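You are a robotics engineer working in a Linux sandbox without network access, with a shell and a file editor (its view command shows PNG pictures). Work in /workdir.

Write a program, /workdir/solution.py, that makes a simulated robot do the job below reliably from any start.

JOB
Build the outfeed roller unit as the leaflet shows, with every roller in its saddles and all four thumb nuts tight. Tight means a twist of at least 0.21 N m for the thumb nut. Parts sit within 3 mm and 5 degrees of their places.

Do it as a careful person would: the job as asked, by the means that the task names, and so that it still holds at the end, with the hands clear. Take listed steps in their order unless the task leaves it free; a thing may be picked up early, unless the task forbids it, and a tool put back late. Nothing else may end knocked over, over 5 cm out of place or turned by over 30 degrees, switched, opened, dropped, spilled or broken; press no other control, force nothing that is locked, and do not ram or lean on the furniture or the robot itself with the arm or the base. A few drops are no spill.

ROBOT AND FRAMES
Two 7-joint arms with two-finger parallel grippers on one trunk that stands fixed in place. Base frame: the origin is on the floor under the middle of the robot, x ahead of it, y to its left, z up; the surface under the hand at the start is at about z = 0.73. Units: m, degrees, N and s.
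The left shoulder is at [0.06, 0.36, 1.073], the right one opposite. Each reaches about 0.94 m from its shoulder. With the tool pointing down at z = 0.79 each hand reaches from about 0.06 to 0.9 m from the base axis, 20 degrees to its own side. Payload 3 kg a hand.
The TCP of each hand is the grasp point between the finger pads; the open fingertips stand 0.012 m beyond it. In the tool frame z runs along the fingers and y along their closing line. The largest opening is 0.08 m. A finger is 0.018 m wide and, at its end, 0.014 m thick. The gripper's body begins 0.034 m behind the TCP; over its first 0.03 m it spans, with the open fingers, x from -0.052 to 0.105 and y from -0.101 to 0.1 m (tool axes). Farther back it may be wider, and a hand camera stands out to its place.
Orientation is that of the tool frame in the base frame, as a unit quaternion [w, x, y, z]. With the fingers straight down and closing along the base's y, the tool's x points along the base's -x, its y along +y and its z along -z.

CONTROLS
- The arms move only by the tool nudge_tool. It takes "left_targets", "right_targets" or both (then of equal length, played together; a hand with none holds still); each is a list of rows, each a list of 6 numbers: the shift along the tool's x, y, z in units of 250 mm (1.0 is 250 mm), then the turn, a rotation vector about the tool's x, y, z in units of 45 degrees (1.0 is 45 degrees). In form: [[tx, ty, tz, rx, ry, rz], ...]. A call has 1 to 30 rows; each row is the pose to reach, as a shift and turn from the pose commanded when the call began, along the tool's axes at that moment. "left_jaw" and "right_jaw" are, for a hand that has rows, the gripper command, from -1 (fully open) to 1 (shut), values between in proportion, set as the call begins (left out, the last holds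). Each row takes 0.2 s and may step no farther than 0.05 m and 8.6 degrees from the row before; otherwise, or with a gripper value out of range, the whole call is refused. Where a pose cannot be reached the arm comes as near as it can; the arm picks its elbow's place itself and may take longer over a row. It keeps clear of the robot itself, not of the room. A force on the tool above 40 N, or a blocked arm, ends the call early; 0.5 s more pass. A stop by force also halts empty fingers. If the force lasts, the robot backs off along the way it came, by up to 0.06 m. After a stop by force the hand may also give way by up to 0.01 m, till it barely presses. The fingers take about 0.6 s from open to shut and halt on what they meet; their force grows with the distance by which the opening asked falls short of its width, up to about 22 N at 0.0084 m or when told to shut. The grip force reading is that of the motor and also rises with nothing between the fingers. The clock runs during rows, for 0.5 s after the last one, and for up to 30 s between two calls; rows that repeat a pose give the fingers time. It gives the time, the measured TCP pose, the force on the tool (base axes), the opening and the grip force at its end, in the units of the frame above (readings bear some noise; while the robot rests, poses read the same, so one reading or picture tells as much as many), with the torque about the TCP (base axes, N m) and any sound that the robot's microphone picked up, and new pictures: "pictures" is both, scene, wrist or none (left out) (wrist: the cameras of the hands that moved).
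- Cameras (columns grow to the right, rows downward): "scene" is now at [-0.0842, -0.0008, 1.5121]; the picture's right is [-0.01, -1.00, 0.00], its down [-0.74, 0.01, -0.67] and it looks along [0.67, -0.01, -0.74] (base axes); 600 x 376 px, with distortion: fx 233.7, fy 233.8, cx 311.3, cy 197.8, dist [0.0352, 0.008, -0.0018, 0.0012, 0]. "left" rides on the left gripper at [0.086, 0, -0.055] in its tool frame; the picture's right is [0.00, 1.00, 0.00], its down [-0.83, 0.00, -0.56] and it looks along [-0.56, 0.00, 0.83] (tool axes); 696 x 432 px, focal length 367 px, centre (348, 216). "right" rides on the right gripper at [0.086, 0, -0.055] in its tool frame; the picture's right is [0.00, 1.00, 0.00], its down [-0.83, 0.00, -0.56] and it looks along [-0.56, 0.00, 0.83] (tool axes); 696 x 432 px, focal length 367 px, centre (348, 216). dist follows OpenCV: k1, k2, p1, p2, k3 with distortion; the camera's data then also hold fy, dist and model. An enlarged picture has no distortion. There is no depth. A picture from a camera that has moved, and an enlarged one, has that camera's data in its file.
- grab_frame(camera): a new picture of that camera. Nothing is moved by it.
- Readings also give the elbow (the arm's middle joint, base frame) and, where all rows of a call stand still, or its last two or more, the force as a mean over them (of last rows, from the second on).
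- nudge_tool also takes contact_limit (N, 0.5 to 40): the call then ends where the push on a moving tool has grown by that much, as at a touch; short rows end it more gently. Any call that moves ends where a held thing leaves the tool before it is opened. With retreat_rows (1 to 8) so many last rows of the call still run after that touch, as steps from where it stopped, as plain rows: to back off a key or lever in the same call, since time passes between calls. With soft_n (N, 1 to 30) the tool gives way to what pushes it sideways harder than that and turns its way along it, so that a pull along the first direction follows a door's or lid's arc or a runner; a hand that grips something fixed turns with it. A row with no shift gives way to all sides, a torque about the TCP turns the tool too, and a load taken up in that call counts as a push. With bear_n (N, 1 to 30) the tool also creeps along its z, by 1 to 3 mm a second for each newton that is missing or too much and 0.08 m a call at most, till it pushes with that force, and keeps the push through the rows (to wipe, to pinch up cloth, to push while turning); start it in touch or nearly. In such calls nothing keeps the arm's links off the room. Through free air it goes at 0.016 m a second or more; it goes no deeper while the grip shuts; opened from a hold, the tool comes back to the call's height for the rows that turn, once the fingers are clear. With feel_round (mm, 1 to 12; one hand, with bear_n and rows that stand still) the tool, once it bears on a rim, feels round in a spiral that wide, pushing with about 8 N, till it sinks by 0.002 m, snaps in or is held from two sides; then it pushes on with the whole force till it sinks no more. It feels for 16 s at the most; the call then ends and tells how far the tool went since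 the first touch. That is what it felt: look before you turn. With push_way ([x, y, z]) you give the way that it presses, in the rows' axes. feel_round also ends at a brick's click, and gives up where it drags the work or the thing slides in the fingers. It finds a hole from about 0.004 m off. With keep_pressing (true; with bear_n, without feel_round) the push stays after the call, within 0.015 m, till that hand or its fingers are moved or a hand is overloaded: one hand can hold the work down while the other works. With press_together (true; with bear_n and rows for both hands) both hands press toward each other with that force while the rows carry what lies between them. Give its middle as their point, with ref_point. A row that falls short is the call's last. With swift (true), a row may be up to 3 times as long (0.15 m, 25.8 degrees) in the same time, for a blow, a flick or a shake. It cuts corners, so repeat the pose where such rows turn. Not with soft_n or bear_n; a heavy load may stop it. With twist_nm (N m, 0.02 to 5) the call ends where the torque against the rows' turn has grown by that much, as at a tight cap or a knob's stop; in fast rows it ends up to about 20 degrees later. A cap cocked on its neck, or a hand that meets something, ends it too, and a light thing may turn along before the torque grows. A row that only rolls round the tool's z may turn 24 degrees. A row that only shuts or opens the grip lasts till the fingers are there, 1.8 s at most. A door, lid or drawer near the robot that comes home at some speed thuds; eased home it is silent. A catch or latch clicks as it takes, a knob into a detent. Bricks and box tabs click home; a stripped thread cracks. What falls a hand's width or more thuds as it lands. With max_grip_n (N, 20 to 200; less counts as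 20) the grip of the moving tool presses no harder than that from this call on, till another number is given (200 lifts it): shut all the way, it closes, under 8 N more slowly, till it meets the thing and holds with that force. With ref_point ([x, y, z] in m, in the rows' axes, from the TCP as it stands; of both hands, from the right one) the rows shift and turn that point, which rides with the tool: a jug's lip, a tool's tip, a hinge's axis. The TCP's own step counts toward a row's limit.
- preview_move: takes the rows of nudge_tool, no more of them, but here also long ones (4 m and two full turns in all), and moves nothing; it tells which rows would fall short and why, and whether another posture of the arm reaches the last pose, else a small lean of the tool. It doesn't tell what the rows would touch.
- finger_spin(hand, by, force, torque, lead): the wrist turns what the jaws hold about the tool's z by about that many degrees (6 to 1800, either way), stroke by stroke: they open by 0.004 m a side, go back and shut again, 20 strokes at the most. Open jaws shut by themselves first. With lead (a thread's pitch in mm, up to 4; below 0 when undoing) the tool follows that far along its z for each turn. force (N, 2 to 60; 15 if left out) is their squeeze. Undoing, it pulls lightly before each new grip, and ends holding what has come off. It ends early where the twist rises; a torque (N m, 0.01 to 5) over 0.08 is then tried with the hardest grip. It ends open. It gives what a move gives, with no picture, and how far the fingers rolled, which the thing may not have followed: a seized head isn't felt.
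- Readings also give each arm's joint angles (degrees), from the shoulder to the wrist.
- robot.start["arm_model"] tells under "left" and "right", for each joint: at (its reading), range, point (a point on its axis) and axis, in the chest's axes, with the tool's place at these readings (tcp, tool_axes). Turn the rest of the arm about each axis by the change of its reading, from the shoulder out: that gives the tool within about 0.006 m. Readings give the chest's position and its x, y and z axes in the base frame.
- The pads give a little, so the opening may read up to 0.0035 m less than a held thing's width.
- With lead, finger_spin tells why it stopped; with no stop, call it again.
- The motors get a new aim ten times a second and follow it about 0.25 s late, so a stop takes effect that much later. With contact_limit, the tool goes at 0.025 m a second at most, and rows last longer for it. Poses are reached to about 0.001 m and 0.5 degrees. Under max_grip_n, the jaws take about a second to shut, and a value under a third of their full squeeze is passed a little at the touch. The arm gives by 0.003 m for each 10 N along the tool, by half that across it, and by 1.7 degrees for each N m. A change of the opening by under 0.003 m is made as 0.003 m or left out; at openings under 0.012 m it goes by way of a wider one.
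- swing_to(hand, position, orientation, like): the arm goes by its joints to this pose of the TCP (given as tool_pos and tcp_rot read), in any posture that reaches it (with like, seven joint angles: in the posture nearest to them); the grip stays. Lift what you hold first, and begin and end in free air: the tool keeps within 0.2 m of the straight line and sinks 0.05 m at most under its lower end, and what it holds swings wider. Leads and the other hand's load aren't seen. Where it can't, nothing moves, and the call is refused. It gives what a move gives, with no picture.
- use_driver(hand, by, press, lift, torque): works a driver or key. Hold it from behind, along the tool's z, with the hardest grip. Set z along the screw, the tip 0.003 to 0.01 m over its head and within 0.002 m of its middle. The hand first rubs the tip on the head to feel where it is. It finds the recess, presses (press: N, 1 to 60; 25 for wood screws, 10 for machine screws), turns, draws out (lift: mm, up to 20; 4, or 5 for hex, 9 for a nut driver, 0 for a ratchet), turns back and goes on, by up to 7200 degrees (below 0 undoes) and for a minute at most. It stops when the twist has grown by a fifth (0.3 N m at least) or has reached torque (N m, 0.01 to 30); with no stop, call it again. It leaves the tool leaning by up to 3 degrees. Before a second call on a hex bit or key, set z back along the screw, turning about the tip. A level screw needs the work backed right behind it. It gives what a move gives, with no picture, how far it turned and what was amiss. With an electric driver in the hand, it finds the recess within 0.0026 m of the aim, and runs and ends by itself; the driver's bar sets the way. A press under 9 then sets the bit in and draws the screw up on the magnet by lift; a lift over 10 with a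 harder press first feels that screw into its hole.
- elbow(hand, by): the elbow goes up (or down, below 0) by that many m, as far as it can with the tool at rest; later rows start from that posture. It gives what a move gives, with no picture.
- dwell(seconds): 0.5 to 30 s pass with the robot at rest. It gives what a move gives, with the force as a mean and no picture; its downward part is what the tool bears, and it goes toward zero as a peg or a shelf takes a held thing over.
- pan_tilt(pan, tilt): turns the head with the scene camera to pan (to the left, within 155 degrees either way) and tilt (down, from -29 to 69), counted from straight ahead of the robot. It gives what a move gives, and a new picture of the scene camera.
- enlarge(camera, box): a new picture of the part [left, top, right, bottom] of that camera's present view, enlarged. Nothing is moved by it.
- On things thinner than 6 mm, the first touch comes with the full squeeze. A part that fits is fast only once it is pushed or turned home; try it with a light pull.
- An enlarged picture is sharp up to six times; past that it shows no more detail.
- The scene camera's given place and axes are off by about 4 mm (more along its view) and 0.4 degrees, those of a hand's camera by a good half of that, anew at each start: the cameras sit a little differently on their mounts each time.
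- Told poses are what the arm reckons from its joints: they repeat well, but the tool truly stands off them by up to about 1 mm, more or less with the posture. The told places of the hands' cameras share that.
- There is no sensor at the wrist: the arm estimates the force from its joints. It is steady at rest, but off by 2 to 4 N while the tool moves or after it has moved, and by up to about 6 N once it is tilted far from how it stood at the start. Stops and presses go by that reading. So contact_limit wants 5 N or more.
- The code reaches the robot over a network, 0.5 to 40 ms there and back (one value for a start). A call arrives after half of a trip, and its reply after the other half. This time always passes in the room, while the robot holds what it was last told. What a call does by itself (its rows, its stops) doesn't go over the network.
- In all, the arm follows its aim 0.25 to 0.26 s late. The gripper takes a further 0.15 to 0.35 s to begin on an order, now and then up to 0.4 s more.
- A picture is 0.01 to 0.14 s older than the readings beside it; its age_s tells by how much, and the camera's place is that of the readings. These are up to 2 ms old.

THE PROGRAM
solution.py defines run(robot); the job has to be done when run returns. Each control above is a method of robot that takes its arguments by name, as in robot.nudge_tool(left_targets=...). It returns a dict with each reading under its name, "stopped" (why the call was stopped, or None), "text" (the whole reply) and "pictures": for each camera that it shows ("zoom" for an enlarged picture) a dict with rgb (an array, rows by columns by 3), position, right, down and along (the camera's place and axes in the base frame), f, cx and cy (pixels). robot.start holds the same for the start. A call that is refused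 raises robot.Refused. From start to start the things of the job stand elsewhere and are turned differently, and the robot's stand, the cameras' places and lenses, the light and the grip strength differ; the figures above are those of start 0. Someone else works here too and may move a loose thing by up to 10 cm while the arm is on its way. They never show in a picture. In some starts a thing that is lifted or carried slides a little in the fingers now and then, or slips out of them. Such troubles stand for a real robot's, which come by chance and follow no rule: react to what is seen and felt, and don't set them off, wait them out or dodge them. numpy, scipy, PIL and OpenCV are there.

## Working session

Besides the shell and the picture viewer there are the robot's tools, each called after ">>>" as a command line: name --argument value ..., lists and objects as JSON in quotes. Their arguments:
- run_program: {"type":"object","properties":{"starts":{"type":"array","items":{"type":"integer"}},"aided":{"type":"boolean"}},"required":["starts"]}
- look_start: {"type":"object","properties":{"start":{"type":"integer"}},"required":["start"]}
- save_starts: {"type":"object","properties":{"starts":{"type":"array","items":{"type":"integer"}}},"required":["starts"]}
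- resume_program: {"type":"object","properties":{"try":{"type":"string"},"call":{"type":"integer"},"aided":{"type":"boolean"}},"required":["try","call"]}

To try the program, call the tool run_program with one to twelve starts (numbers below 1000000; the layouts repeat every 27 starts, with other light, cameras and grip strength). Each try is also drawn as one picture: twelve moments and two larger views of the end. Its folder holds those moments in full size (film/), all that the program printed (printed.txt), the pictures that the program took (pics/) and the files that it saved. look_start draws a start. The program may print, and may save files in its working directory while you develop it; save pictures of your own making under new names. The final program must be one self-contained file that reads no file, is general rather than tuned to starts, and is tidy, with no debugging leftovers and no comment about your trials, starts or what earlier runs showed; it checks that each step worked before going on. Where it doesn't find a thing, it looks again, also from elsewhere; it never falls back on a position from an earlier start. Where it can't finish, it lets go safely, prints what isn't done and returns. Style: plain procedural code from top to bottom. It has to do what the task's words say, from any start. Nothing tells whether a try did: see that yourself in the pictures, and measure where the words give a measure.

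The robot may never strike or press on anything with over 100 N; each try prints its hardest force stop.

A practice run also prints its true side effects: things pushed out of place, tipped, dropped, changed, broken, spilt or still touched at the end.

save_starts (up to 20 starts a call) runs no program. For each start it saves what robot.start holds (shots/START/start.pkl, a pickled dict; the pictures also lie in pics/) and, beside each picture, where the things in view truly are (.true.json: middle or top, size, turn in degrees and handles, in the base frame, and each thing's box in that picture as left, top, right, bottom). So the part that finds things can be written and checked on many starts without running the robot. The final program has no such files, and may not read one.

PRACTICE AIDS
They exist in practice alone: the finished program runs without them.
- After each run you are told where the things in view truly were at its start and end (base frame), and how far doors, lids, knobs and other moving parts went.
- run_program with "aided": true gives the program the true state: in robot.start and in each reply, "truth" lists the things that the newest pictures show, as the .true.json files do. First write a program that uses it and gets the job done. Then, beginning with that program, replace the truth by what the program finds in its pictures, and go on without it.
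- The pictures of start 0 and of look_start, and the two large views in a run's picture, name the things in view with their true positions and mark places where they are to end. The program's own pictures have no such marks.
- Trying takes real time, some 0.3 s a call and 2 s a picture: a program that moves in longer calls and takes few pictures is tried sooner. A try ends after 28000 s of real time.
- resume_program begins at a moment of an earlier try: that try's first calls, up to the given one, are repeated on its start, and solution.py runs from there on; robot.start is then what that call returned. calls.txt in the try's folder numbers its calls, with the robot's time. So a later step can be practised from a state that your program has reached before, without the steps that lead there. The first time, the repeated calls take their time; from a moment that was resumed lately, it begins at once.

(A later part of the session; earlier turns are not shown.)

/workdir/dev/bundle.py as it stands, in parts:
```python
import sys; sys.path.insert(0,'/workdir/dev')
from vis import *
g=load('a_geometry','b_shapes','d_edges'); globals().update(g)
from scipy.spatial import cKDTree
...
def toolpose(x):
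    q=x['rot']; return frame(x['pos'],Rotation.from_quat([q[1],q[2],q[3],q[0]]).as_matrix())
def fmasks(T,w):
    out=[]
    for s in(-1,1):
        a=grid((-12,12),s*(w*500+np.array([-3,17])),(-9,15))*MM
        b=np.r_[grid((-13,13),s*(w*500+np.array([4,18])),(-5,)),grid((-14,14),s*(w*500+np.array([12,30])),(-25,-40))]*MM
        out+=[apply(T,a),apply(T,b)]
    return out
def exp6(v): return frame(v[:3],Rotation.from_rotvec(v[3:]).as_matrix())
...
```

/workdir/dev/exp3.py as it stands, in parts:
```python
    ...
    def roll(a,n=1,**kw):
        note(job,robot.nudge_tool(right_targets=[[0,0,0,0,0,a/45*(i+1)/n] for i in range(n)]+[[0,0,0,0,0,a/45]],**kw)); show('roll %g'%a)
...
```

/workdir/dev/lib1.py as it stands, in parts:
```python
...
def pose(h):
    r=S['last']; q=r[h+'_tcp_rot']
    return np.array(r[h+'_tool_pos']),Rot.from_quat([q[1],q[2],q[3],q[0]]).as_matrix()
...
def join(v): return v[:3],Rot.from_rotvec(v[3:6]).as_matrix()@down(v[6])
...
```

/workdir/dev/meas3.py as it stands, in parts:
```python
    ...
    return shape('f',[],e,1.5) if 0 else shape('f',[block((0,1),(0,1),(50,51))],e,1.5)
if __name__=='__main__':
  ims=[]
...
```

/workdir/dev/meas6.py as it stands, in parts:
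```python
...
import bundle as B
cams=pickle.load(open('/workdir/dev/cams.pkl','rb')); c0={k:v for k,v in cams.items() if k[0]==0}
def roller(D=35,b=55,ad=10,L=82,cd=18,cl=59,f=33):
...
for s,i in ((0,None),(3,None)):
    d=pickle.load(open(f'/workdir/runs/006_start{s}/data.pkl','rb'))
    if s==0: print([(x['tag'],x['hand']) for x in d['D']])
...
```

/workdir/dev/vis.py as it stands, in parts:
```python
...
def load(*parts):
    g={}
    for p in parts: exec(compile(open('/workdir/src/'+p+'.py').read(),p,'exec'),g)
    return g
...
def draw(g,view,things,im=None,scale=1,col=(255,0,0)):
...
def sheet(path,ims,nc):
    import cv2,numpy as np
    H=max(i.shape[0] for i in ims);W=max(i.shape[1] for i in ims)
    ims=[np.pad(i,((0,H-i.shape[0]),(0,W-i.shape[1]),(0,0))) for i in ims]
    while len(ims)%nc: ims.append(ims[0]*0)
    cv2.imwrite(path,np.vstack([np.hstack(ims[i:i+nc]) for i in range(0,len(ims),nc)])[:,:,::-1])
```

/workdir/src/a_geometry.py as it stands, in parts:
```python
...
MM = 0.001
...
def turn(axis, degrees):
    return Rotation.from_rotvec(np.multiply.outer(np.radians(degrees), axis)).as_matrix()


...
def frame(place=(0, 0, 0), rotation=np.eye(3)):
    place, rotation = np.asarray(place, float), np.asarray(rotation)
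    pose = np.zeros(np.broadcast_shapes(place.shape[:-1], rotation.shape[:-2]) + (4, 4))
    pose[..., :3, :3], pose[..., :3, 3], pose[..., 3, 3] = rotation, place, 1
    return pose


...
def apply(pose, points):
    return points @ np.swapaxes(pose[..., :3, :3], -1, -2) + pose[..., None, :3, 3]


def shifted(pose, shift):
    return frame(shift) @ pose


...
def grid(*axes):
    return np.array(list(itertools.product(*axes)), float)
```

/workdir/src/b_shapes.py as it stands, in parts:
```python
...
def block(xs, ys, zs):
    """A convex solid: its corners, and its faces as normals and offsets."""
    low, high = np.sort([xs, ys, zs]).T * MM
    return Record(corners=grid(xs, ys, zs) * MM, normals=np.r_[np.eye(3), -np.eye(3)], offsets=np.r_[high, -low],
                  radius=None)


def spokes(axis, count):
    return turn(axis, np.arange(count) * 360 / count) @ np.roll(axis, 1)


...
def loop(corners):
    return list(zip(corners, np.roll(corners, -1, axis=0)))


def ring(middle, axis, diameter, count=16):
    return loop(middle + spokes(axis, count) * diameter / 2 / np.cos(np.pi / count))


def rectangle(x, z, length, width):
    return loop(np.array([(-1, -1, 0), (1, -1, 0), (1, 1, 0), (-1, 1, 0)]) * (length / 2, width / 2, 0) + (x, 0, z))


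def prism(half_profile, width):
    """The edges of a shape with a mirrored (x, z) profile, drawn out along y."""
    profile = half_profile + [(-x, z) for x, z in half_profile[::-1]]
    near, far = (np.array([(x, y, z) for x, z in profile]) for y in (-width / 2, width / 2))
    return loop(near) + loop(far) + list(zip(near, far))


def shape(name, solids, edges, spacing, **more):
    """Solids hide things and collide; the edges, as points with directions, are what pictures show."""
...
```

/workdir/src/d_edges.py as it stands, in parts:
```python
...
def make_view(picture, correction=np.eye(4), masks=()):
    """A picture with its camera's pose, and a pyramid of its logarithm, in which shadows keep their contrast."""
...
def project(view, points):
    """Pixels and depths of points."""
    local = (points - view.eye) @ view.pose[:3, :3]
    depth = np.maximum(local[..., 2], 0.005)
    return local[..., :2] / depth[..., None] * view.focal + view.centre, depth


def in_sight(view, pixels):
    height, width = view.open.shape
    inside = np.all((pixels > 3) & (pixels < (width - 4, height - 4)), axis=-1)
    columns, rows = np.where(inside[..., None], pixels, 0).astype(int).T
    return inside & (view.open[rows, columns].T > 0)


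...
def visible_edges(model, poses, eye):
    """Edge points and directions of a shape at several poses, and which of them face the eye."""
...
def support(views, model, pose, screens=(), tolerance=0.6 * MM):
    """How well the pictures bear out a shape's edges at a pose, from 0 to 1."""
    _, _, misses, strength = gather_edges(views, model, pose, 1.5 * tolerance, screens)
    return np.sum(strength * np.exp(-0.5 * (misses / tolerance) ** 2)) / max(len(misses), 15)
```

View /workdir/v/a.png

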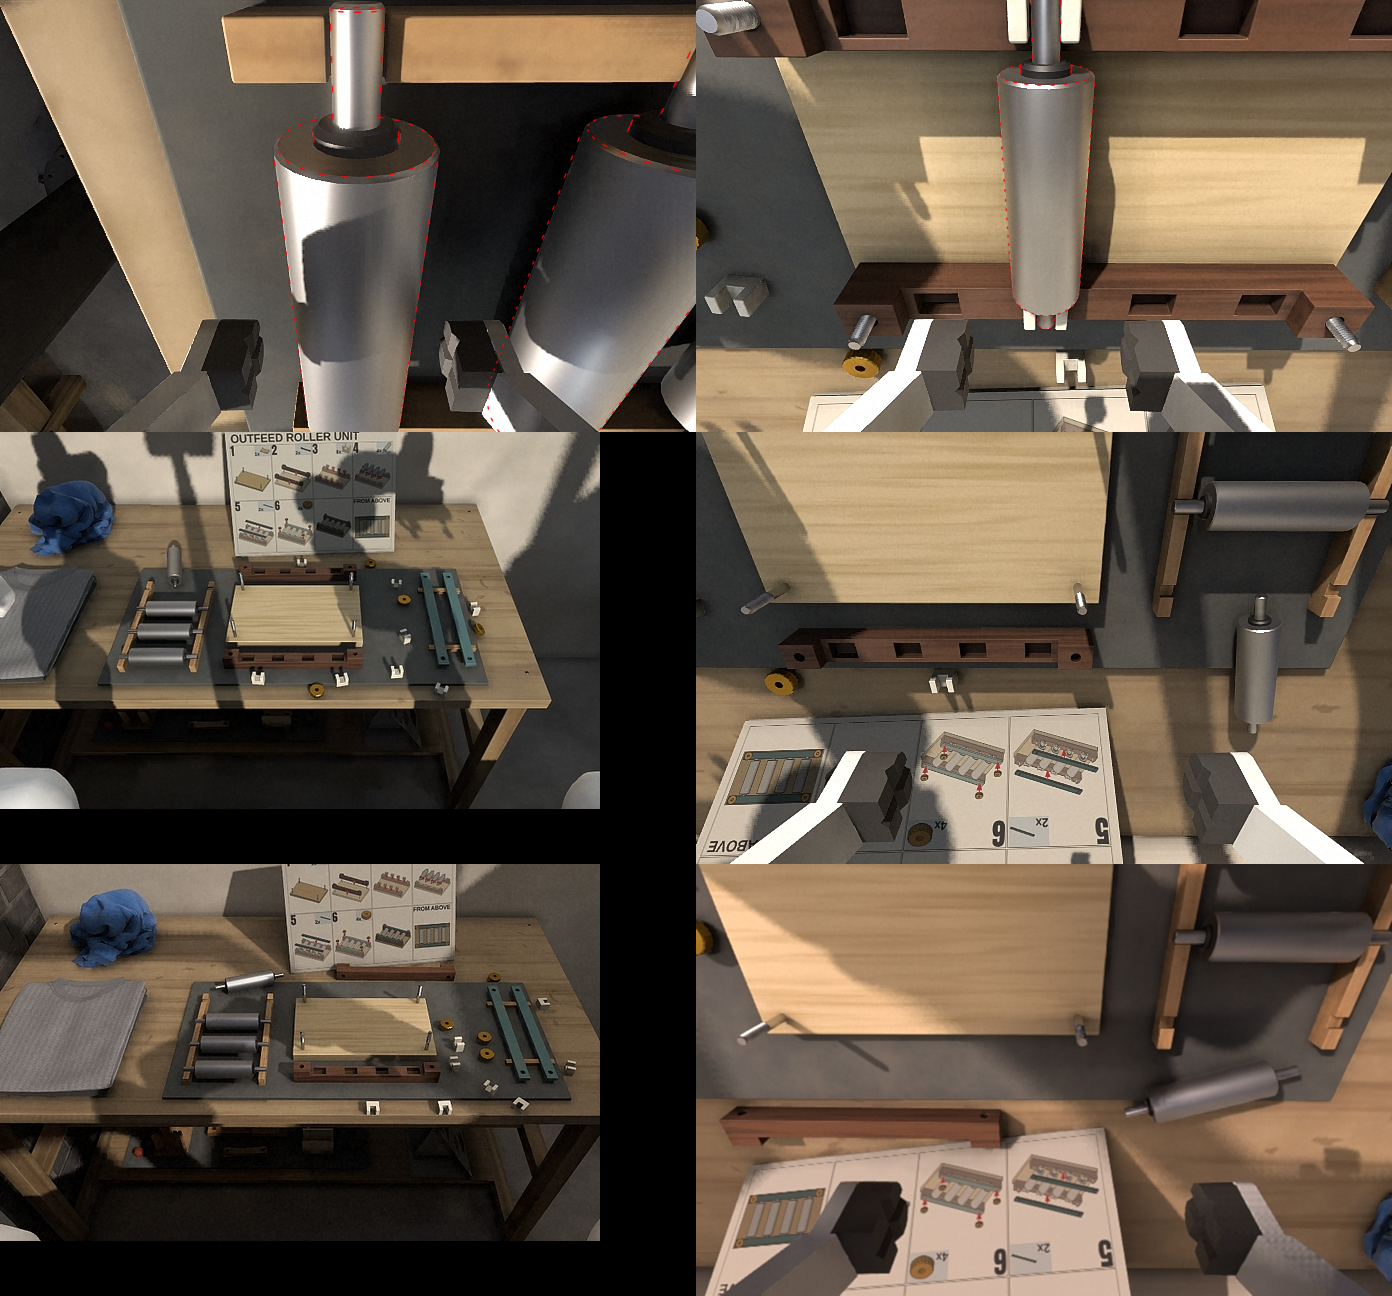

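```bash
cd /workdir; cat > src/c_parts.py <<'EOF'


# ---------------------------------------------------------------- the parts (mm; x along each, z up as built)

def turns(axis, angles):
    return turn(axis, np.array(angles, float))


def combined(*sets):
    """Every product of one matrix from each set."""
    result = sets[0]
    for more in sets[1:]:
        result = (result[:, None] @ more[None]).reshape((-1,) + more.shape[1:])
    return result


STUDS = grid((-128, 128), (-74, 74))
POCKETS = (-93, -31, 31, 93)
HALF_TURNS = turns(Z, (0, 180))
QUARTER_ROLLS = turns(X, (0, 90, 180, 270))
TILTS = np.r_[[np.eye(3)], turns(X, (-28, 28)), turns(Y, (-28, 28))]

BASE = shape(
    "base", [block((-148, 148), (-90, 90), (-18, 0))] + [rod((x, y, 0), (x, y, 49), 7.7) for x, y in STUDS],
    prism([(148, -17.2), (148, -0.8)], 180) + [edge for x, y in STUDS for edge in ring((x, y, 50.6), Z, 6.1, 8)], 7,
    count=1, outline=rectangle(0, 0, 296, 180), rise=0, rests=np.eye(3)[None], tint=(0, 0, 0))

RAIL = shape(
    "side rail", [block((-144, 144), (-13, 13), (-17, 5))] + [block((s * 112, s * 144), (-13, 13), (-17, 17)) for s in (-1, 1)],
    prism([(143.7, -16.7), (143.7, 16.7), (112.2, 16.7), (112.2, 4.6)], 25.8)
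    + [edge for x in POCKETS for edge in rectangle(x, 4, 25, 17)]
    + [edge for x, z in grid((-128, 128), (-16.5, 16.5)) for edge in ring((x, 0, z), Z, 9, 8)], 5,
    count=2, outline=rectangle(0, 0, 288, 25), rise=8, rests=QUARTER_ROLLS, tint=(1, -1, 0))

SADDLE = shape(
    "saddle", [block((-12, 12), (-8, 8), (-11, 0))] + [block((s * 5.6, s * 12), (-8, 8), (-11, 11)) for s in (-1, 1)],
    prism([(11.9, -10.7), (11.9, 10.7), (5.6, 10.7), (5.6, -0.2)], 15.85), 2.5,
    count=8, outline=None, tint=(-0.3, 0, 1.3),
    rests=combined(turns(Z, range(0, 360, 15)), TILTS, np.r_[turns(X, (0, 90, 180)), turns(Y, (90,))]))

ROLLER = shape(
    "roller", [rod((-55, 0, 0), (55, 0, 0), 36.2)] + [rod((s * 60, 0, 0), (s * 81.5, 0, 0), 9.85) for s in (-1, 1)],
    [edge for s in (-1, 1) for edge in ring((s * 56.1, 0, 0), X, 34.3, 20) + ring((s * 81.6, 0, 0), X, 9.5, 8)], 5,
    count=4, outline=rectangle(0, 0, 112, 37) + [((s * 62, y, 0), (s * 82, y, 0)) for s, y in grid((-1, 1), (-5, 5))],
    rise=0, rests=turns(Y, (0, -6, 6)), tint=(0, 0, 0))

KEEPER = shape(
    "keeper strip", [block((-144, 144), (-11, 11), (-4, 4))],
    prism([(143.7, -3.7), (143.7, 3.7)], 21.9) + [edge for x in (-128, 128) for edge in ring((x, 0, 3.7), Z, 9.5, 10)], 5,
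    count=2, outline=rectangle(0, 0, 288, 23), rise=3, rests=np.eye(3)[None], tint=(-1, 1, 0))

NUT = shape(
    "thumb nut", [rod((0, 0, -1.6), (0, 0, 7), 29.3), rod((0, 0, -7.5), (0, 0, -2), 16)],
    ring((0, 0, 7.5), Z, 28.3, 24) + ring((0, 0, -2.1), Z, 29, 24) + ring((0, 0, -7.5), Z, 16, 14)
    + ring((0, 0, 7.5), Z, 7.8, 10) + ring((0, 0, -7.5), Z, 7.8, 10), 3,
    count=4, outline=None, tint=(0.5, 0.5, -1),
    rests=np.r_[turns(X, (0, 180)), combined(turns(Z, range(0, 360, 30)), turns(X, (18, 36, 90, 155)))])
EOF
cat > src/e_search.py <<'EOF'


# ---------------------------------------------------------------- finding the parts

TABLE = 0.73
CELL = 2.5 * MM
CORNER = np.array([0.25, -0.75])
CELLS = (330, 600)
BINS = 12


def pixel_size(view, place):
    return np.linalg.norm(place - view.eye) / view.focal


def level_for(view, place, size):
    """The level of a view's pyramid whose pixels come nearest to that size at that place."""
    return int(np.clip(np.log2(size / pixel_size(view, place)) + 0.5, 0, 4))


def from_above(view, image, height):
    """A picture (at any level of its pyramid) laid on the level grid at that height, and where it is valid."""
    lens = np.array([[view.focal, 0, view.centre[0]], [0, view.focal, view.centre[1]], [0, 0, 1]])
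    mapping = lens @ view.pose[:3, :3].T @ np.c_[Y * CELL, X * CELL, np.r_[CORNER, height] - view.eye]
    scale = 2.0 ** np.round(np.log2(image.shape[1] / view.open.shape[1]))
    laid = cv2.warpPerspective(image, np.diag([scale, scale, 1]) @ mapping, CELLS[::-1],
                               flags=cv2.INTER_LINEAR | cv2.WARP_INVERSE_MAP, borderMode=cv2.BORDER_REPLICATE)
    valid = cv2.warpPerspective(view.open, mapping, CELLS[::-1], flags=cv2.INTER_NEAREST | cv2.WARP_INVERSE_MAP)
    near = cv2.circle(np.zeros(CELLS, np.uint8), tuple(((view.eye[:2] - CORNER) / CELL)[::-1].astype(int).tolist()),
                      int(1.6 * (view.eye[2] - height) / CELL), 1, -1)
    return laid, cv2.erode(valid & near, np.ones((3, 3)))


def directed_edges(image):
    """For each direction of edge (counted from the rows' way towards the columns'), its strength from 0 to 1."""
    down, right = (cv2.Sobel(image, cv2.CV_32F, *order, scale=0.25) for order in ((0, 1), (1, 0)))
    dd, rr, dr = (cv2.GaussianBlur(cv2.transform(product, np.ones((1, 3))), (3, 3), 0.6)
                  for product in (down * down, right * right, down * right))
    slopes = [np.sqrt(np.maximum(dd * np.float32(s * s) + rr * np.float32(c * c) - dr * np.float32(2 * s * c), 0))
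              for s, c in ((np.sin(a), np.cos(a)) for a in np.arange(BINS) * np.pi / BINS)]
    clean = np.maximum(np.array(slopes) - 1.5 * np.roll(slopes, BINS // 2, axis=0), 0)
    return clean / (clean + 0.12)


def direction_bin(along):
    return np.round(np.arctan2(along[..., 1], along[..., 0]) / np.pi * BINS).astype(int) % BINS


def best_peaks(scores, apart, count):
    """The cells of the highest local maxima."""
    rows, columns = np.nonzero((scores >= cv2.dilate(scores, np.ones((apart, apart)))) & (scores > 0))
    order = np.argsort(-scores[rows, columns])[:count]
    return list(zip(rows[order], columns[order]))


def edge_plan(views, height):
    """The edges that the views agree on at that height, seen from above."""
    total, count = np.zeros((BINS,) + CELLS, np.float32), np.zeros(CELLS, np.float32)
    for view in views:
        laid, valid = from_above(view, view.levels[level_for(view, np.r_[view.eye[:2], height], 0.7 * CELL)], height)
        left, top, wide, high = cv2.boundingRect(valid)
        part = slice(top, top + high), slice(left, left + wide)
        if min(wide, high) > 4:
            total[(...,) + part] += np.array([cv2.dilate(edges, np.ones((2, 2))) for edges in directed_edges(laid[part])]) * valid[part]
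            count += valid
    return (255 * total / (count + 0.2)).astype(np.uint8)


def outline_seeds(views, model, plans):
    """Poses at which the outline of a long part lies on edges, the likeliest first."""
    flat = shape("outline", model.solids, model.outline, 10)
    best, choice = np.zeros(CELLS, np.float32), np.zeros(CELLS + (2,))
    for height, plan in plans.items():
        padded = np.pad(plan, ((0, 0), (80, 80), (80, 80)))
        for yaw in np.arange(0, 180, 0.7 / model.size[0]):
            score = np.zeros(CELLS, np.uint16)
            cells = np.round(flat.points @ turn(Z, yaw).T / CELL).astype(int) + 80
            for (row, column, _), direction in zip(cells, direction_bin(flat.tangents @ turn(Z, yaw).T)):
                score += padded[direction, row:row + CELLS[0], column:column + CELLS[1]]
            better = score > best
            best[better], choice[better] = score[better], (height, yaw)
    return [frame(np.r_[CORNER + np.multiply(cell, CELL), choice[cell][0] - model.rise * MM], turn(Z, choice[cell][1]))
            for cell in best_peaks(best, 7, 8 + 4 * model.count)]


def tint_seeds(views, model, heights):
    """Places at which several views show a patch of a small part's tint, the likeliest first."""
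    patches = []
    for view in views:
        below = np.r_[view.eye[:2], TABLE]
        level = level_for(view, below, 1.5 * MM)
        size = 40 * MM / pixel_size(view, below) / 2 ** level
        tint = cv2.GaussianBlur(view.levels[level] @ np.float32(model.tint), (0, 0), 1)
        disc = cv2.getStructuringElement(cv2.MORPH_ELLIPSE, (int(size) | 1,) * 2)
        stands_out = cv2.morphologyEx(tint, cv2.MORPH_TOPHAT, disc)
        stands_out = cv2.morphologyEx(stands_out, cv2.MORPH_OPEN, np.ones((int(size / 9) | 1,) * 2))
        patches.append(cv2.GaussianBlur(np.minimum(stands_out, 0.9), (0, 0), size / 7))
    scores = []
    for height in heights:
        laid, valid = (np.array(a) for a in zip(*(from_above(v, patch, height) for v, patch in zip(views, patches))))
        seen = laid * valid
        scores.append(np.sort(seen, axis=0)[-2] + seen.sum(0) / (valid.sum(0, dtype=np.float32) + 0.5))
    return [np.r_[CORNER + np.multiply(cell, CELL), heights[np.argmax([score[cell] for score in scores])]]
            for cell in best_peaks(np.max(scores, axis=0), 9, 12 + 3 * model.count)]


def seeing(views, place, count):
    """The views that show a place best."""
    showing = [view for view in views if in_sight(view, project(view, place + grid((-0.01, 0.01), (-0.01, 0.01), (0,)))[0]).all()]
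    return sorted(showing, key=lambda view: pixel_size(view, place))[:count]


def likely_poses(views, model, place, count=8):
    """Tries a small part in all its rests around a place; gives the poses whose edges the views show best."""
    shifts = grid(*[np.arange(-5, 6, 2.5) * MM] * 3)
    poses, scores = frame(place, model.rests), 0
    for view in views:
        level = level_for(view, place, 0.9 * MM)
        middle = (project(view, place)[0] / 2 ** level).round()
        strength = directed_edges(cv2.getRectSubPix(np.ascontiguousarray(view.levels[level]), (101, 101), tuple(middle)))
        strength = np.array([cv2.GaussianBlur(cv2.dilate(edges, np.ones((3, 3))), (3, 3), 0) for edges in strength])
        points, tangents, seen = visible_edges(model, poses, view.eye)
        pixels = project(view, points)[0]
        directions = direction_bin((project(view, points + tangents * MM)[0] - pixels)[..., ::-1])
        spots = np.clip(np.round(pixels / 2 ** level - middle).astype(int) + 50, 14, 86)
        moves = np.clip(np.round((project(view, place + shifts)[0] - project(view, place)[0]) / 2 ** level), -14, 14).astype(int)
        index = ((directions * 101 + spots[..., 1]) * 101 + spots[..., 0])[seen]
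        moves, back = np.unique(moves @ (1, 101), return_inverse=True)
        sums = np.add.reduceat(strength.ravel()[index[:, None] + moves], np.r_[0, np.cumsum(seen.sum(1))[:-1]])
        scores = scores + (sums / (seen.sum(1, keepdims=True) + 10))[:, back]
    return [shifted(poses[i], shifts[scores[i].argmax()]) for i in np.argsort(-scores.max(1))[:count]]
EOF
python3 - <<'EOF'
s=open('/workdir/src/e_search.py').read()
s=s.replace("directed_edges(cv2.getRectSubPix(np.ascontiguousarray(view.levels[level]), (101, 101), tuple(middle)))","directed_edges(cv2.warpAffine(view.levels[level], np.c_[np.eye(2), 50 - middle], (101, 101), borderMode=cv2.BORDER_REPLICATE))")
open('/workdir/src/e_search.py','w').write(s)
EOF
cat > dev/t_seeds.py <<'EOF'
import sys; sys.path.insert(0,'/workdir/dev')
from vis import *
from bundle import fmasks,toolpose,exp6
g=load('a_geometry','b_shapes','c_parts','d_edges','e_search'); globals().update(g)
cams=pickle.load(open('/workdir/dev/cams.pkl','rb'))
def data(s):
    d=pickle.load(open(f'/workdir/runs/006_start{s}/data.pkl','rb'))
    V=[make_view(x['pic'],exp6(cams.get((s,x['hand']),np.zeros(6))),fmasks(toolpose(x),x['w'])) for x in d['D'] if x['tag']=='survey']
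    T={}
    for x in d['D']:
        for t in x['truth'] or []: T[t['name'],tuple(t['centre'])]=t
    T['base',0]=dict(name='base',centre=[d['xb'],d['yb'],.757],yaw=90,tilt=0)
    return V,list(T.values())
if __name__=='__main__':
  for s in map(int,sys.argv[1:]):
    V,T=data(s); t0=time.time()
    plans={h:edge_plan(V,h) for h in TABLE+np.array([.012,.021,.030])}
    print('start',s,'plans %.1f'%(time.time()-t0))
    for m,key in((BASE,'base'),(RAIL,'rail'),(KEEPER,'keeper'),(ROLLER,'roller'),(SADDLE,'saddle'),(NUT,'nut')):
        t0=time.time()
        S=np.array([p[:3,3] for p in outline_seeds(V,m,plans)]) if m.outline else np.array(tint_seeds(V,m,TABLE+np.arange(.006,.04,.006)))
        out=[]
        for t in T:
            if key in t['name']:
                d=np.linalg.norm((S-t['centre'])[:,:2],axis=1); i=d.argmin(); out.append('#%d %.0f/%+.0f'%(i,d[i]*1e3,(S[i,2]-t['centre'][2])*1e3))
        print('  %-7s %.1fs'%(key,time.time()-t0),', '.join(out))
EOF
python3 dev/t_seeds.py 0 1 2 3 5 12
```

```text
start 0 plans 0.2
  base    0.7s #0 3/+3
  rail    0.5s #6 5/-22, #2 30/-13
  keeper  0.6s #5 1/-5, #1 3/+4
  roller  0.2s #2 3/+1, #3 5/+1, #0 3/+1, #9 13/-6
  saddle  0.2s #30 1/-5, #17 3/-2, #24 6/+10, #33 10/+7, #19 3/+4, #21 63/+13, #5 77/+4, #12 84/+10
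  nut     0.2s 
start 1 plans 0.2
  base    0.5s #0 3/+3
  rail    0.4s #14 6/-22, #3 30/-13
  keeper  0.4s #0 1/-5, #1 1/-5
  roller  0.2s #5 3/-8, #6 5/+1, #1 3/+1, #2 3/+3
  saddle  0.2s #28 2/-2, #9 6/+10, #35 83/+16, #3 1/+12, #31 4/+4, #18 3/-2, #24 3/-2, #15 3/+4
  nut     0.2s 
start 2 plans 0.2
  base    0.5s #0 3/-6
  rail    0.4s #8 3/-22, #10 6/-4
  keeper  0.4s #1 2/-5, #0 3/+4
  roller  0.2s #4 4/+1, #0 4/+1, #2 2/+1, #1 2/+3
  saddle  0.2s #35 2/+3, #27 80/+14, #7 89/-14, #0 59/-2, #23 2/+9, #10 95/+4, #0 4/+10, #7 106/-2
  nut     0.2s 
start 3 plans 0.2
  base    0.6s #0 3/+3
  rail    0.5s #9 3/-22, #13 21/-9
  keeper  0.4s #1 3/-5, #0 5/+4
  roller  0.2s #8 13/-17, #4 4/+1, #0 4/+1, #6 4/+3
  saddle  0.2s #3 2/+4, #18 3/+10, #15 3/+4, #15 60/+4, #0 53/+19, #23 2/+4, #10 1/-2, #35 3/-2
  nut     0.2s 
start 5 plans 0.2
  base    0.6s #0 2/-6
  rail    0.4s #13 3/-13, #0 30/-13
  keeper  0.5s #2 3/+4, #1 3/+4
  roller  0.2s #22 4/+1, #6 4/+1, #3 1/+3, #1 3/+1
  saddle  0.2s #8 4/+10, #21 2/+4, #19 3/+9, #22 5/+3, #13 3/+4, #7 4/+10, #30 6/+12, #28 5/+4
  nut     0.2s 
start 12 plans 0.2
  base    0.6s #0 1/+3
  rail    0.6s #4 5/-13, #9 256/-4
  keeper  0.5s #1 2/+4, #0 2/+4
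  roller  0.2s #3 4/+3, #6 5/+1, #1 5/+1, #19 170/-13
  saddle  0.2s #23 6/+4, #12 2/-2, #25 3/-2, #21 1/-2, #14 70/+19, #3 6/+10, #16 3/-2, #26 4/+8
  nut     0.2s 
```

```bash
cd /workdir; cat > dev/t_vis.py <<'EOF'
from t_seeds import *
ims=[]
for s in map(int,sys.argv[1:]):
    V,T=data(s)
    h=TABLE+.021
    L=[from_above(v,v.rgb,h) for v in V]
    a=np.array([l[0] for l in L]).astype(float); a[np.array([l[1] for l in L])==0]=np.nan
    mos=np.nan_to_num(np.nanmedian(a,0)).astype(np.uint8).copy()
    pl=edge_plan(V,TABLE+.03).max(0)
    pl=cv2.cvtColor(pl,cv2.COLOR_GRAY2RGB)
    for i,p in enumerate(tint_seeds(V,SADDLE,TABLE+np.arange(.006,.04,.006))):
        c=((p[:2]-CORNER)/CELL)[::-1].astype(int); cv2.circle(mos,tuple(c),7,(255,0,0)); cv2.putText(mos,str(i),tuple(c+6),0,.3,(0,255,0))
    ims+=[cv2.resize(mos[40:,40:560],None,fx=1.6,fy=1.6),cv2.resize(pl[40:,40:560],None,fx=1.6,fy=1.6)]
sheet('/workdir/v/a.png',ims,2)
EOF
cd dev; python3 -W ignore t_vis.py 0 2
```

```text
(no output)
```

View /workdir/v/a.png

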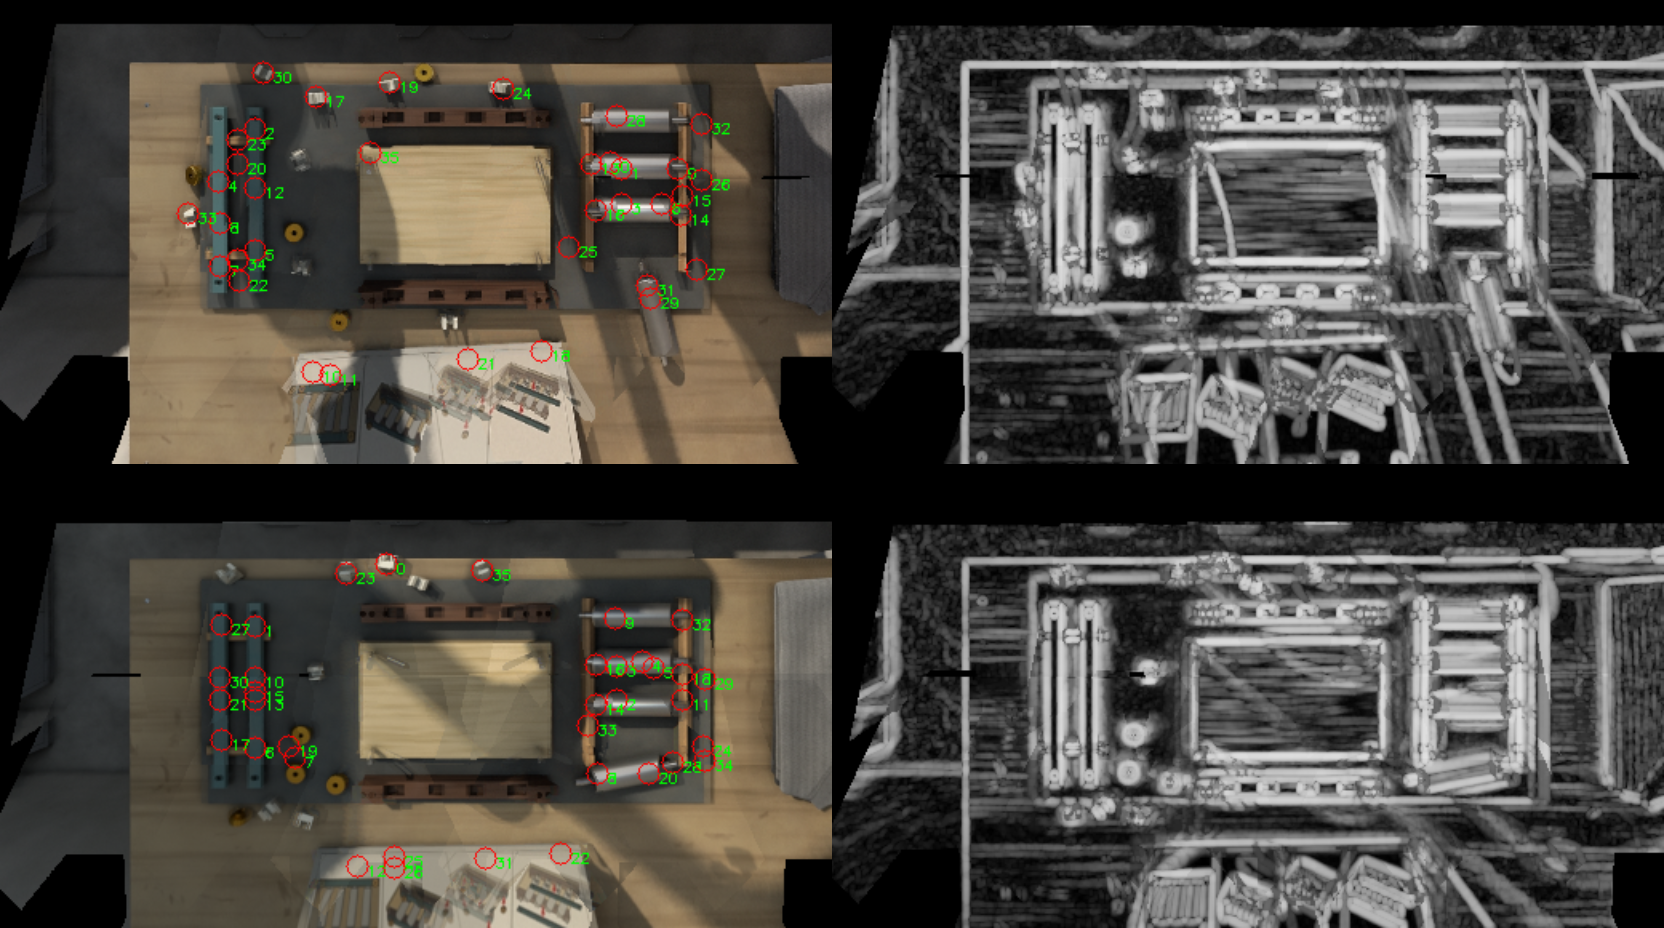

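```bash
cd /workdir; python3 - <<'EOF'
s=open('src/e_search.py').read()
s=s[:s.index('def edge_plan')]+'''def plan_of(views, height, tint):
    """Seen from above: the edges that the views agree on at that height, and last where they show a tint."""
    total, count = np.zeros((BINS + 1,) + CELLS, np.float32), np.zeros(CELLS, np.float32)
    for view in views:
        laid, valid = from_above(view, view.levels[level_for(view, np.r_[view.eye[:2], height], 0.7 * CELL)], height)
        left, top, wide, high = cv2.boundingRect(valid)
        part = slice(top, top + high), slice(left, left + wide)
        if min(wide, high) > 4:
            layers = [cv2.dilate(edges, np.ones((2, 2))) for edges in directed_edges(laid[part])]
            total[(...,) + part] += np.array(layers + [np.clip(laid[part] @ np.float32(tint), 0, 1)]) * valid[part]
            count += valid
    return np.pad((255 * total / (count + 0.2)).astype(np.uint8), ((0, 0), (80, 80), (80, 80)))


def outline_seeds(views, model):
    """Poses at which a long part's outline lies on edges and its middle has its tint, the likeliest first."""
    outline = shape("outline", model.solids, model.outline, 10).points
    tangents = shape("outline", model.solids, model.outline, 10).tangents
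    spine = np.outer(np.linspace(-0.48, 0.48, len(outline) // 2), X * model.size[0])
    best, choice = np.zeros(CELLS, np.float32), np.zeros(CELLS + (2,))
    for height in TABLE - model.corners[:, 2].min() + np.array([0, 9, 18]) * MM:
        plan = plan_of(views, height + outline[0, 2], model.tint)
        for yaw in np.arange(0, 180, 0.7 / model.size[0]):
            cells = np.round(np.r_[outline, spine] @ turn(Z, yaw).T / CELL).astype(int) + 80
            layers = np.r_[direction_bin(tangents @ turn(Z, yaw).T), [BINS] * len(spine)]
            score = np.zeros(CELLS, np.uint16)
            for (row, column, _), layer in zip(cells, layers):
                score += plan[layer, row:row + CELLS[0], column:column + CELLS[1]]
            better = score > best
            best[better], choice[better] = score[better], (height, yaw)
    return [frame(np.r_[CORNER + np.multiply(cell, CELL), choice[cell][0]], turn(Z, choice[cell][1]))
            for cell in best_peaks(best, 9, 6 + 6 * model.count)]


def tint_seeds(views, model, top):
    """Places at which several views show a compact patch of a small part's tint, the likeliest first."""
    patches = []
    for view in views:
        below = np.r_[view.eye[:2], TABLE]
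        level = level_for(view, below, 2 * MM)
        size = model.size[0] / pixel_size(view, below) / 2 ** level
        tint = cv2.GaussianBlur(view.levels[level] @ np.float32(model.tint), (0, 0), size / 10)
        around = np.sort([np.roll(tint, np.round(1.1 * size * out[:2]).astype(int), (0, 1)) for out in spokes(Z, 16)], axis=0)
        stands_out = np.clip(tint - (around[9] + around[13]) / 2, 0, None)
        patches.append(cv2.GaussianBlur(stands_out / (stands_out + 0.4), (0, 0), size / 5))
    heights, scores = TABLE + np.arange(0.008, top, 0.006), []
    for height in heights:
        laid, valid = (np.array(a) for a in zip(*(from_above(v, patch, height) for v, patch in zip(views, patches))))
        seen = laid * valid
        scores.append(np.sort(seen, axis=0)[-2] + seen.sum(0) / (valid.sum(0, dtype=np.float32) + 0.5))
    return [frame(np.r_[CORNER + np.multiply(cell, CELL), heights[np.argmax([score[cell] for score in scores])]])
            for cell in best_peaks(np.max(scores, axis=0), 7, 80)]


def seeing(views, model, pose, count):
    """The views that show a part best."""
    shares = [in_sight(view, project(view, apply(pose, model.corners))[0]).mean() for view in views]
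    order = np.argsort([pixel_size(view, pose[:3, 3]) / (share + 0.01) for view, share in zip(views, shares)])
    return [views[i] for i in order[:count] if shares[i] >= (0.25 if model.outline else 0.9)]


def likely_poses(views, model, seed):
    """Tries a part in all its rests around a seed; gives the poses whose edges the views show best."""
    poses, scores, place = seed @ frame(rotation=model.rests), 0, seed[:3, 3]
    shifts = grid(*[np.arange(-reach, reach + 0.1, 2.5) * MM for reach in model.doubt]) @ seed[:3, :3].T
    for view in views:
        level = level_for(view, place, (1.6 if model.outline else 0.9) * MM)
        points, tangents, seen = visible_edges(model, poses, view.eye)
        pixels = project(view, points)[0]
        seen &= in_sight(view, pixels)
        if not seen.any(axis=1).all():
            continue
        directions = direction_bin((project(view, points + tangents * MM)[0] - pixels)[..., ::-1])[seen]
        spots = np.round(pixels[seen] / 2 ** level).astype(int)
        moves = np.round((project(view, place + shifts)[0] - project(view, place)[0]) / 2 ** level).astype(int)
        low = spots.min(0) + moves.min(0) - 2
        wide, high = (spots.max(0) + moves.max(0) + 3 - low).tolist()
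        window = cv2.warpAffine(view.levels[level], np.c_[np.eye(2), -low], (wide, high), borderMode=cv2.BORDER_REPLICATE)
        strength = np.array([cv2.GaussianBlur(cv2.dilate(edges, np.ones((2, 2))), (3, 3), 0) for edges in directed_edges(window)])
        moves, back = np.unique(moves @ (1, wide), return_inverse=True)
        index = directions * wide * high + (spots - low) @ (1, wide)
        sums = np.add.reduceat(strength.ravel()[index[:, None] + moves], np.r_[0, np.cumsum(seen.sum(1))[:-1]])
        scores = scores + (sums / (seen.sum(1, keepdims=True) + 10))[:, back]
    return [shifted(poses[i], shifts[scores[i].argmax()]) for i in np.argsort(-scores.max(1))[:6]] if np.ndim(scores) else []


def identify(views, model, seed, screens):
    """The best pose of a part near a seed, as a thing with its support; None where no pose fits."""
    views = seeing(views, model, seed, 4)
    poses = [fit(views, model, pose, (3, 2, 1.2), screens=screens) for pose in likely_poses(views, model, seed)]
    if len(views) < 2 or not poses:
        return None
    pose = fit(views, model, max(poses, key=lambda p: support(views, model, p, screens)), (1.2, 0.8, 0.6), screens=screens)
    return Record(model=model, pose=pose, support=support(views, model, pose, screens))
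'''
s=s.replace('''    outline = shape("outline", model.solids, model.outline, 10).points
    tangents = shape("outline", model.solids, model.outline, 10).tangents
''','''    flat = shape("outline", model.solids, model.outline, 10)
    outline, tangents = flat.points, flat.tangents
''')
open('src/e_search.py','w').write(s)
s=open('src/c_parts.py').read()
s=s.replace("outline=rectangle(0, 0, 296, 180), rise=0, rests=np.eye(3)[None], tint=(0, 0, 0))","outline=rectangle(0, 0, 296, 180), rests=turns(Z, (0, -1, 1)), doubt=(5, 5, 10), tint=(0, 0, 0))")
s=s.replace("outline=rectangle(0, 0, 288, 25), rise=8, rests=QUARTER_ROLLS, tint=(1, -1, 0))","outline=rectangle(0, 7, 288, 25), rests=combined(turns(Z, (0, -1, 1)), QUARTER_ROLLS), doubt=(15, 7.5, 12.5),\n    tint=(5, -10, 5))")
s=s.replace("count=8, outline=None, tint=(-0.3, 0, 1.3),","count=8, outline=None, doubt=(5, 5, 10), tint=(-0.6, 0, 1.6),")
s=s.replace("rise=0, rests=turns(Y, (0, -6, 6)), tint=(0, 0, 0))","rests=combined(turns(Z, (0, -2, 2)), turns(Y, (0, -7, 7))), doubt=(10, 5, 10), tint=(0, 0, 0))")
s=s.replace("outline=rectangle(0, 0, 288, 23), rise=3, rests=np.eye(3)[None], tint=(-1, 1, 0))","outline=rectangle(0, 3, 288, 23), rests=combined(turns(Z, (0, -1, 1)), turns(Y, (0, -2, 2))), doubt=(10, 5, 10),\n    tint=(-4, 4, 0))")
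s=s.replace("count=4, outline=None, tint=(0.5, 0.5, -1),","count=4, outline=None, doubt=(5, 5, 10), tint=(0.5, 0.5, -1),")
open('src/c_parts.py','w').write(s)
EOF
cat > dev/t_seeds.py <<'EOF'
import sys; sys.path.insert(0,'/workdir/dev')
from vis import *
from bundle import fmasks,toolpose,exp6
g=load('a_geometry','b_shapes','c_parts','d_edges','e_search'); globals().update(g)
cams=pickle.load(open('/workdir/dev/cams.pkl','rb'))
def data(s):
    d=pickle.load(open(f'/workdir/runs/006_start{s}/data.pkl','rb'))
    V=[make_view(x['pic'],exp6(cams.get((s,x['hand']),np.zeros(6))),fmasks(toolpose(x),x['w'])) for x in d['D'] if x['tag']=='survey']
    T={}
    for x in d['D']:
        for t in x['truth'] or []: T[t['name'],tuple(t['centre'])]=t
    T['base',0]=dict(name='base',centre=[d['xb'],d['yb'],.757],yaw=90,tilt=0)
    return V,list(T.values())
if __name__=='__main__':
  for s in map(int,sys.argv[1:]):
    V,T=data(s); print('start',s)
    for m,key in((BASE,'base'),(RAIL,'rail'),(KEEPER,'keeper'),(ROLLER,'roller'),(SADDLE,'saddle'),(NUT,'nut')):
        t0=time.time()
        S=outline_seeds(V,m) if m.outline else tint_seeds(V,m,.035)[:40]
        t1=time.time()
        F=[(i,identify(V,m,p,())) for i,p in enumerate(S)]; F=[(i,f) for i,f in F if f]
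        out=[];used=set()
        for t in T:
            if key in t['name']:
                near=[(f.support,i,f) for i,f in F if np.linalg.norm(f.pose[:3,3]-t['centre'])<.012]
                used|={n[1] for n in near}
                if near:
                    _,i,f=max(near); out.append('#%d %.2f %.1f'%(min(n[1] for n in near),f.support,np.linalg.norm(f.pose[:3,3]-t['centre'])*1e3))
                else: out.append('MISS')
        rest=sorted([(round(float(f.support),2),i) for i,f in F if i not in used])[::-1][:5]
        print('  %-7s %.1f+%.1fs'%(key,t1-t0,time.time()-t1),', '.join(out),'|',' '.join('%.2f#%d'%r for r in rest))
EOF
cd dev; (python3 t_seeds.py 0 1 2 > /tmp/o1 2>&1 &  python3 t_seeds.py 5 6 10 > /tmp/o2 2>&1; wait; cat /tmp/o1 /tmp/o2)
```

```text
start 0
  base    1.1+2.0s #0 0.70 0.7 | 0.43#1 0.41#3 0.41#2 0.39#7 0.38#4
  rail    0.8+3.7s #0 0.61 1.1, #1 0.61 0.6 | 0.64#8 0.63#6 0.61#16 0.61#14 0.61#13
  keeper  1.0+3.2s #1 0.75 0.2, #0 0.82 0.9 | 0.63#4 0.44#13 0.44#10 0.43#17 0.43#9
  roller  0.5+4.8s #1 0.71 0.8, #3 0.70 0.9, #0 0.69 1.3, #10 0.62 0.4 | 0.49#25 0.45#11 0.42#8 0.40#19 0.40#6
  saddle  0.2+10.4s #23 0.72 0.8, #3 0.76 0.7, #5 0.79 2.1, #6 0.70 0.9, #2 0.64 1.0, #39 0.47 11.5, #20 0.48 8.5, #34 0.67 0.5 | 0.57#22 0.53#18 0.53#1 0.52#30 0.49#4
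  nut     0.2+3.7s  | 0.72#0 0.71#3 0.58#2 0.51#6 0.45#7
start 1
  base    0.9+1.9s #0 0.68 0.5 | 0.44#1 0.35#9 0.35#4 0.33#2 0.32#7
  rail    0.7+3.5s #1 0.57 1.1, #0 0.64 0.6 | 0.58#13 0.58#11 0.58#8 0.57#12 0.54#4
  keeper  0.7+3.1s #1 0.70 0.8, #0 0.75 0.9 | 0.63#4 0.58#2 0.55#3 0.46#15 0.44#17
  roller  0.4+4.2s #1 0.60 2.0, #4 0.59 1.7, #0 0.57 1.7, #5 0.47 1.1 | 0.44#12 0.42#18 0.42#13 0.41#11 0.40#7
  saddle  0.2+10.8s #10 0.70 0.6, #4 0.67 1.1, #34 0.57 1.3, #0 0.66 1.9, #14 0.70 0.7, #13 0.58 0.7, #9 0.63 0.7, #33 0.64 1.4 | 0.53#29 0.52#35 0.51#15 0.48#1 0.46#22
  nut     0.2+4.2s  | 0.58#2 0.58#1 0.58#0 0.50#3 0.46#10
start 2
  base    1.0+1.8s #0 0.65 1.6 | 0.42#8 0.42#3 0.39#2 0.37#1 0.36#10
  rail    0.8+3.3s #1 0.60 1.6, #0 0.69 2.1 | 0.52#15 0.52#12 0.51#10 0.51#4 0.51#3
  keeper  0.7+3.2s #1 0.70 1.0, #0 0.65 1.3 | 0.65#5 0.51#2 0.49#7 0.48#3 0.47#8
  roller  0.4+4.0s #4 0.58 2.4, #1 0.64 2.3, #2 0.53 2.7, #0 0.56 1.9 | 0.50#15 0.50#6 0.49#12 0.46#11 0.42#27
  saddle  0.2+8.9s #8 0.63 2.1, #28 0.64 1.4, #33 0.50 1.9, #19 0.61 1.6, #6 0.63 1.1, MISS, #0 0.59 1.6, #11 0.50 2.1 | 0.53#25 0.51#35 0.50#3 0.49#14 0.46#34
  nut     0.2+3.8s  | 0.58#0 0.54#2 0.54#1 0.46#6 0.44#3
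start 5
  base    1.5+2.0s #0 0.55 0.8 | 0.46#2 0.43#3 0.42#4 0.40#11 0.39#7
  rail    0.8+4.1s #1 0.66 0.6, #0 0.56 1.6 | 0.74#11 0.73#13 0.73#12 0.73#10 0.73#7
  keeper  0.8+3.4s #1 0.75 2.7, #0 0.84 3.1 | 0.64#2 0.60#6 0.58#4 0.56#3 0.54#10
  roller  0.6+4.7s #6 0.69 0.6, #7 0.62 0.5, #3 0.65 0.8, #1 0.70 1.0 | 0.45#27 0.44#26 0.44#8 0.43#15 0.42#17
  saddle  0.2+9.9s #9 0.76 3.2, #7 0.70 2.5, #3 0.63 2.0, #6 0.53 5.2, MISS, #2 0.72 2.9, #5 0.53 2.5, #26 0.63 2.6 | 0.56#33 0.56#28 0.56#22 0.53#17 0.51#32
  nut     0.2+3.9s  | 0.72#2 0.59#0 0.56#1 0.45#29 0.45#9
start 6
  base    1.0+1.9s #0 0.72 0.6 | 0.42#9 0.42#8 0.41#2 0.39#1 0.37#11
  rail    0.7+3.4s #1 0.80 0.7, #0 0.71 1.0 | 0.74#11 0.74#10 0.74#9 0.74#8 0.70#16
  keeper  0.7+3.4s #1 0.75 0.4, #0 0.85 0.5 | 0.67#5 0.66#2 0.63#3 0.60#4 0.52#7
  roller  0.5+4.6s #16 0.53 0.9, #4 0.62 0.9, #15 0.49 1.2, #18 0.59 0.9 | 0.49#6 0.48#10 0.47#9 0.47#5 0.46#13
  saddle  0.2+9.9s #14 0.69 0.4, #1 0.69 0.7, #20 0.64 0.4, #10 0.73 0.3, #17 0.56 5.1, #3 0.73 0.6, #6 0.69 0.5, MISS | 0.57#21 0.56#26 0.47#32 0.47#13 0.46#22
  nut     0.2+3.8s  | 0.70#2 0.65#1 0.65#0 0.63#7 0.59#3
start 10
  base    1.3+1.8s #0 0.72 0.4 | 0.46#2 0.38#11 0.38#8 0.38#5 0.38#1
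  rail    0.8+3.2s #2 0.66 5.3, #0 0.65 1.5 | 0.67#10 0.65#8 0.64#9 0.63#13 0.63#3
  keeper  0.7+2.8s #1 0.77 0.5, #0 0.86 0.6 | 0.70#16 0.67#17 0.67#15 0.60#3 0.50#4
  roller  0.4+4.4s #4 0.54 0.2, MISS, #2 0.58 0.5, #7 0.61 2.0 | 0.49#26 0.47#28 0.47#23 0.44#20 0.43#29
  saddle  0.2+9.6s #0 0.74 1.2, #33 0.61 4.6, #1 0.74 0.8, #21 0.64 2.2, #23 0.70 1.3, #27 0.71 0.8, #36 0.68 0.6, #14 0.72 0.4 | 0.53#32 0.52#38 0.49#39 0.47#31 0.45#18
  nut     0.2+3.6s  | 0.72#2 0.71#0 0.67#3 0.63#1 0.50#20
```

```bash
cd /workdir; cat > dev/meas7.py <<'EOF'
from t_seeds import *
import bundle as B
def leaf(W=420,H=297):
    return shape('l',[block((-210,210),(0,297),(-1,0))],loop(np.array([(-W/2,0,0),(W/2,0,0),(W/2,H,0),(-W/2,H,0)])),15.1)
ims=[]
for s in (0,3,1,10):
    d=pickle.load(open(f'/workdir/runs/006_start{s}/data.pkl','rb')); xb,yb=d['xb'],d['yb']
    V=[make_view(x['pic'],np.eye(4),fmasks(toolpose(x),x['w']) if x['tag']=='survey' else ()) for x in d['D'] if x['tag'] in('survey','scenez','scene')]
    y0={0:.0,3:-.1}.get(s,yb-.05)
    best=(0,)
    m=leaf()
    for dx in(.21,.225,.24):
      for y in np.arange(-.12,.1,.03):
        for yaw in(-6,0,6):
          for lean in(60,70):
            p=frame((xb+dx,yb+y,.73),turn(Z,-90+yaw)@turn(X,lean))
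            p=fit(V[1:],m,p,(20,12,6,3),trust=(50,50,2,30,30,30)); q=support(V[1:],m,p,tolerance=.002)
            if q>best[0]: best=(q,p)
    p=best[1]; print(s,round(best[0],2),np.round(p[:3,3]-(xb,yb,0),4),np.round(Rotation.from_matrix(p[:3,:3]).as_euler('ZYX',degrees=True),1))
    ims+=[draw(g,V[0],[(m,p)]),draw(g,V[1],[(m,p)])]
    if s==3: break
sheet('/workdir/v/a.png',ims,2)
EOF
cd dev; python3 meas7.py
```

```text
0 0.77 [ 0.2414 -0.0414  0.73  ] [-87.4  -0.1  60.5]
3 0.69 [ 0.2368 -0.0424  0.7312] [-82.2  -0.1  60.9]
```

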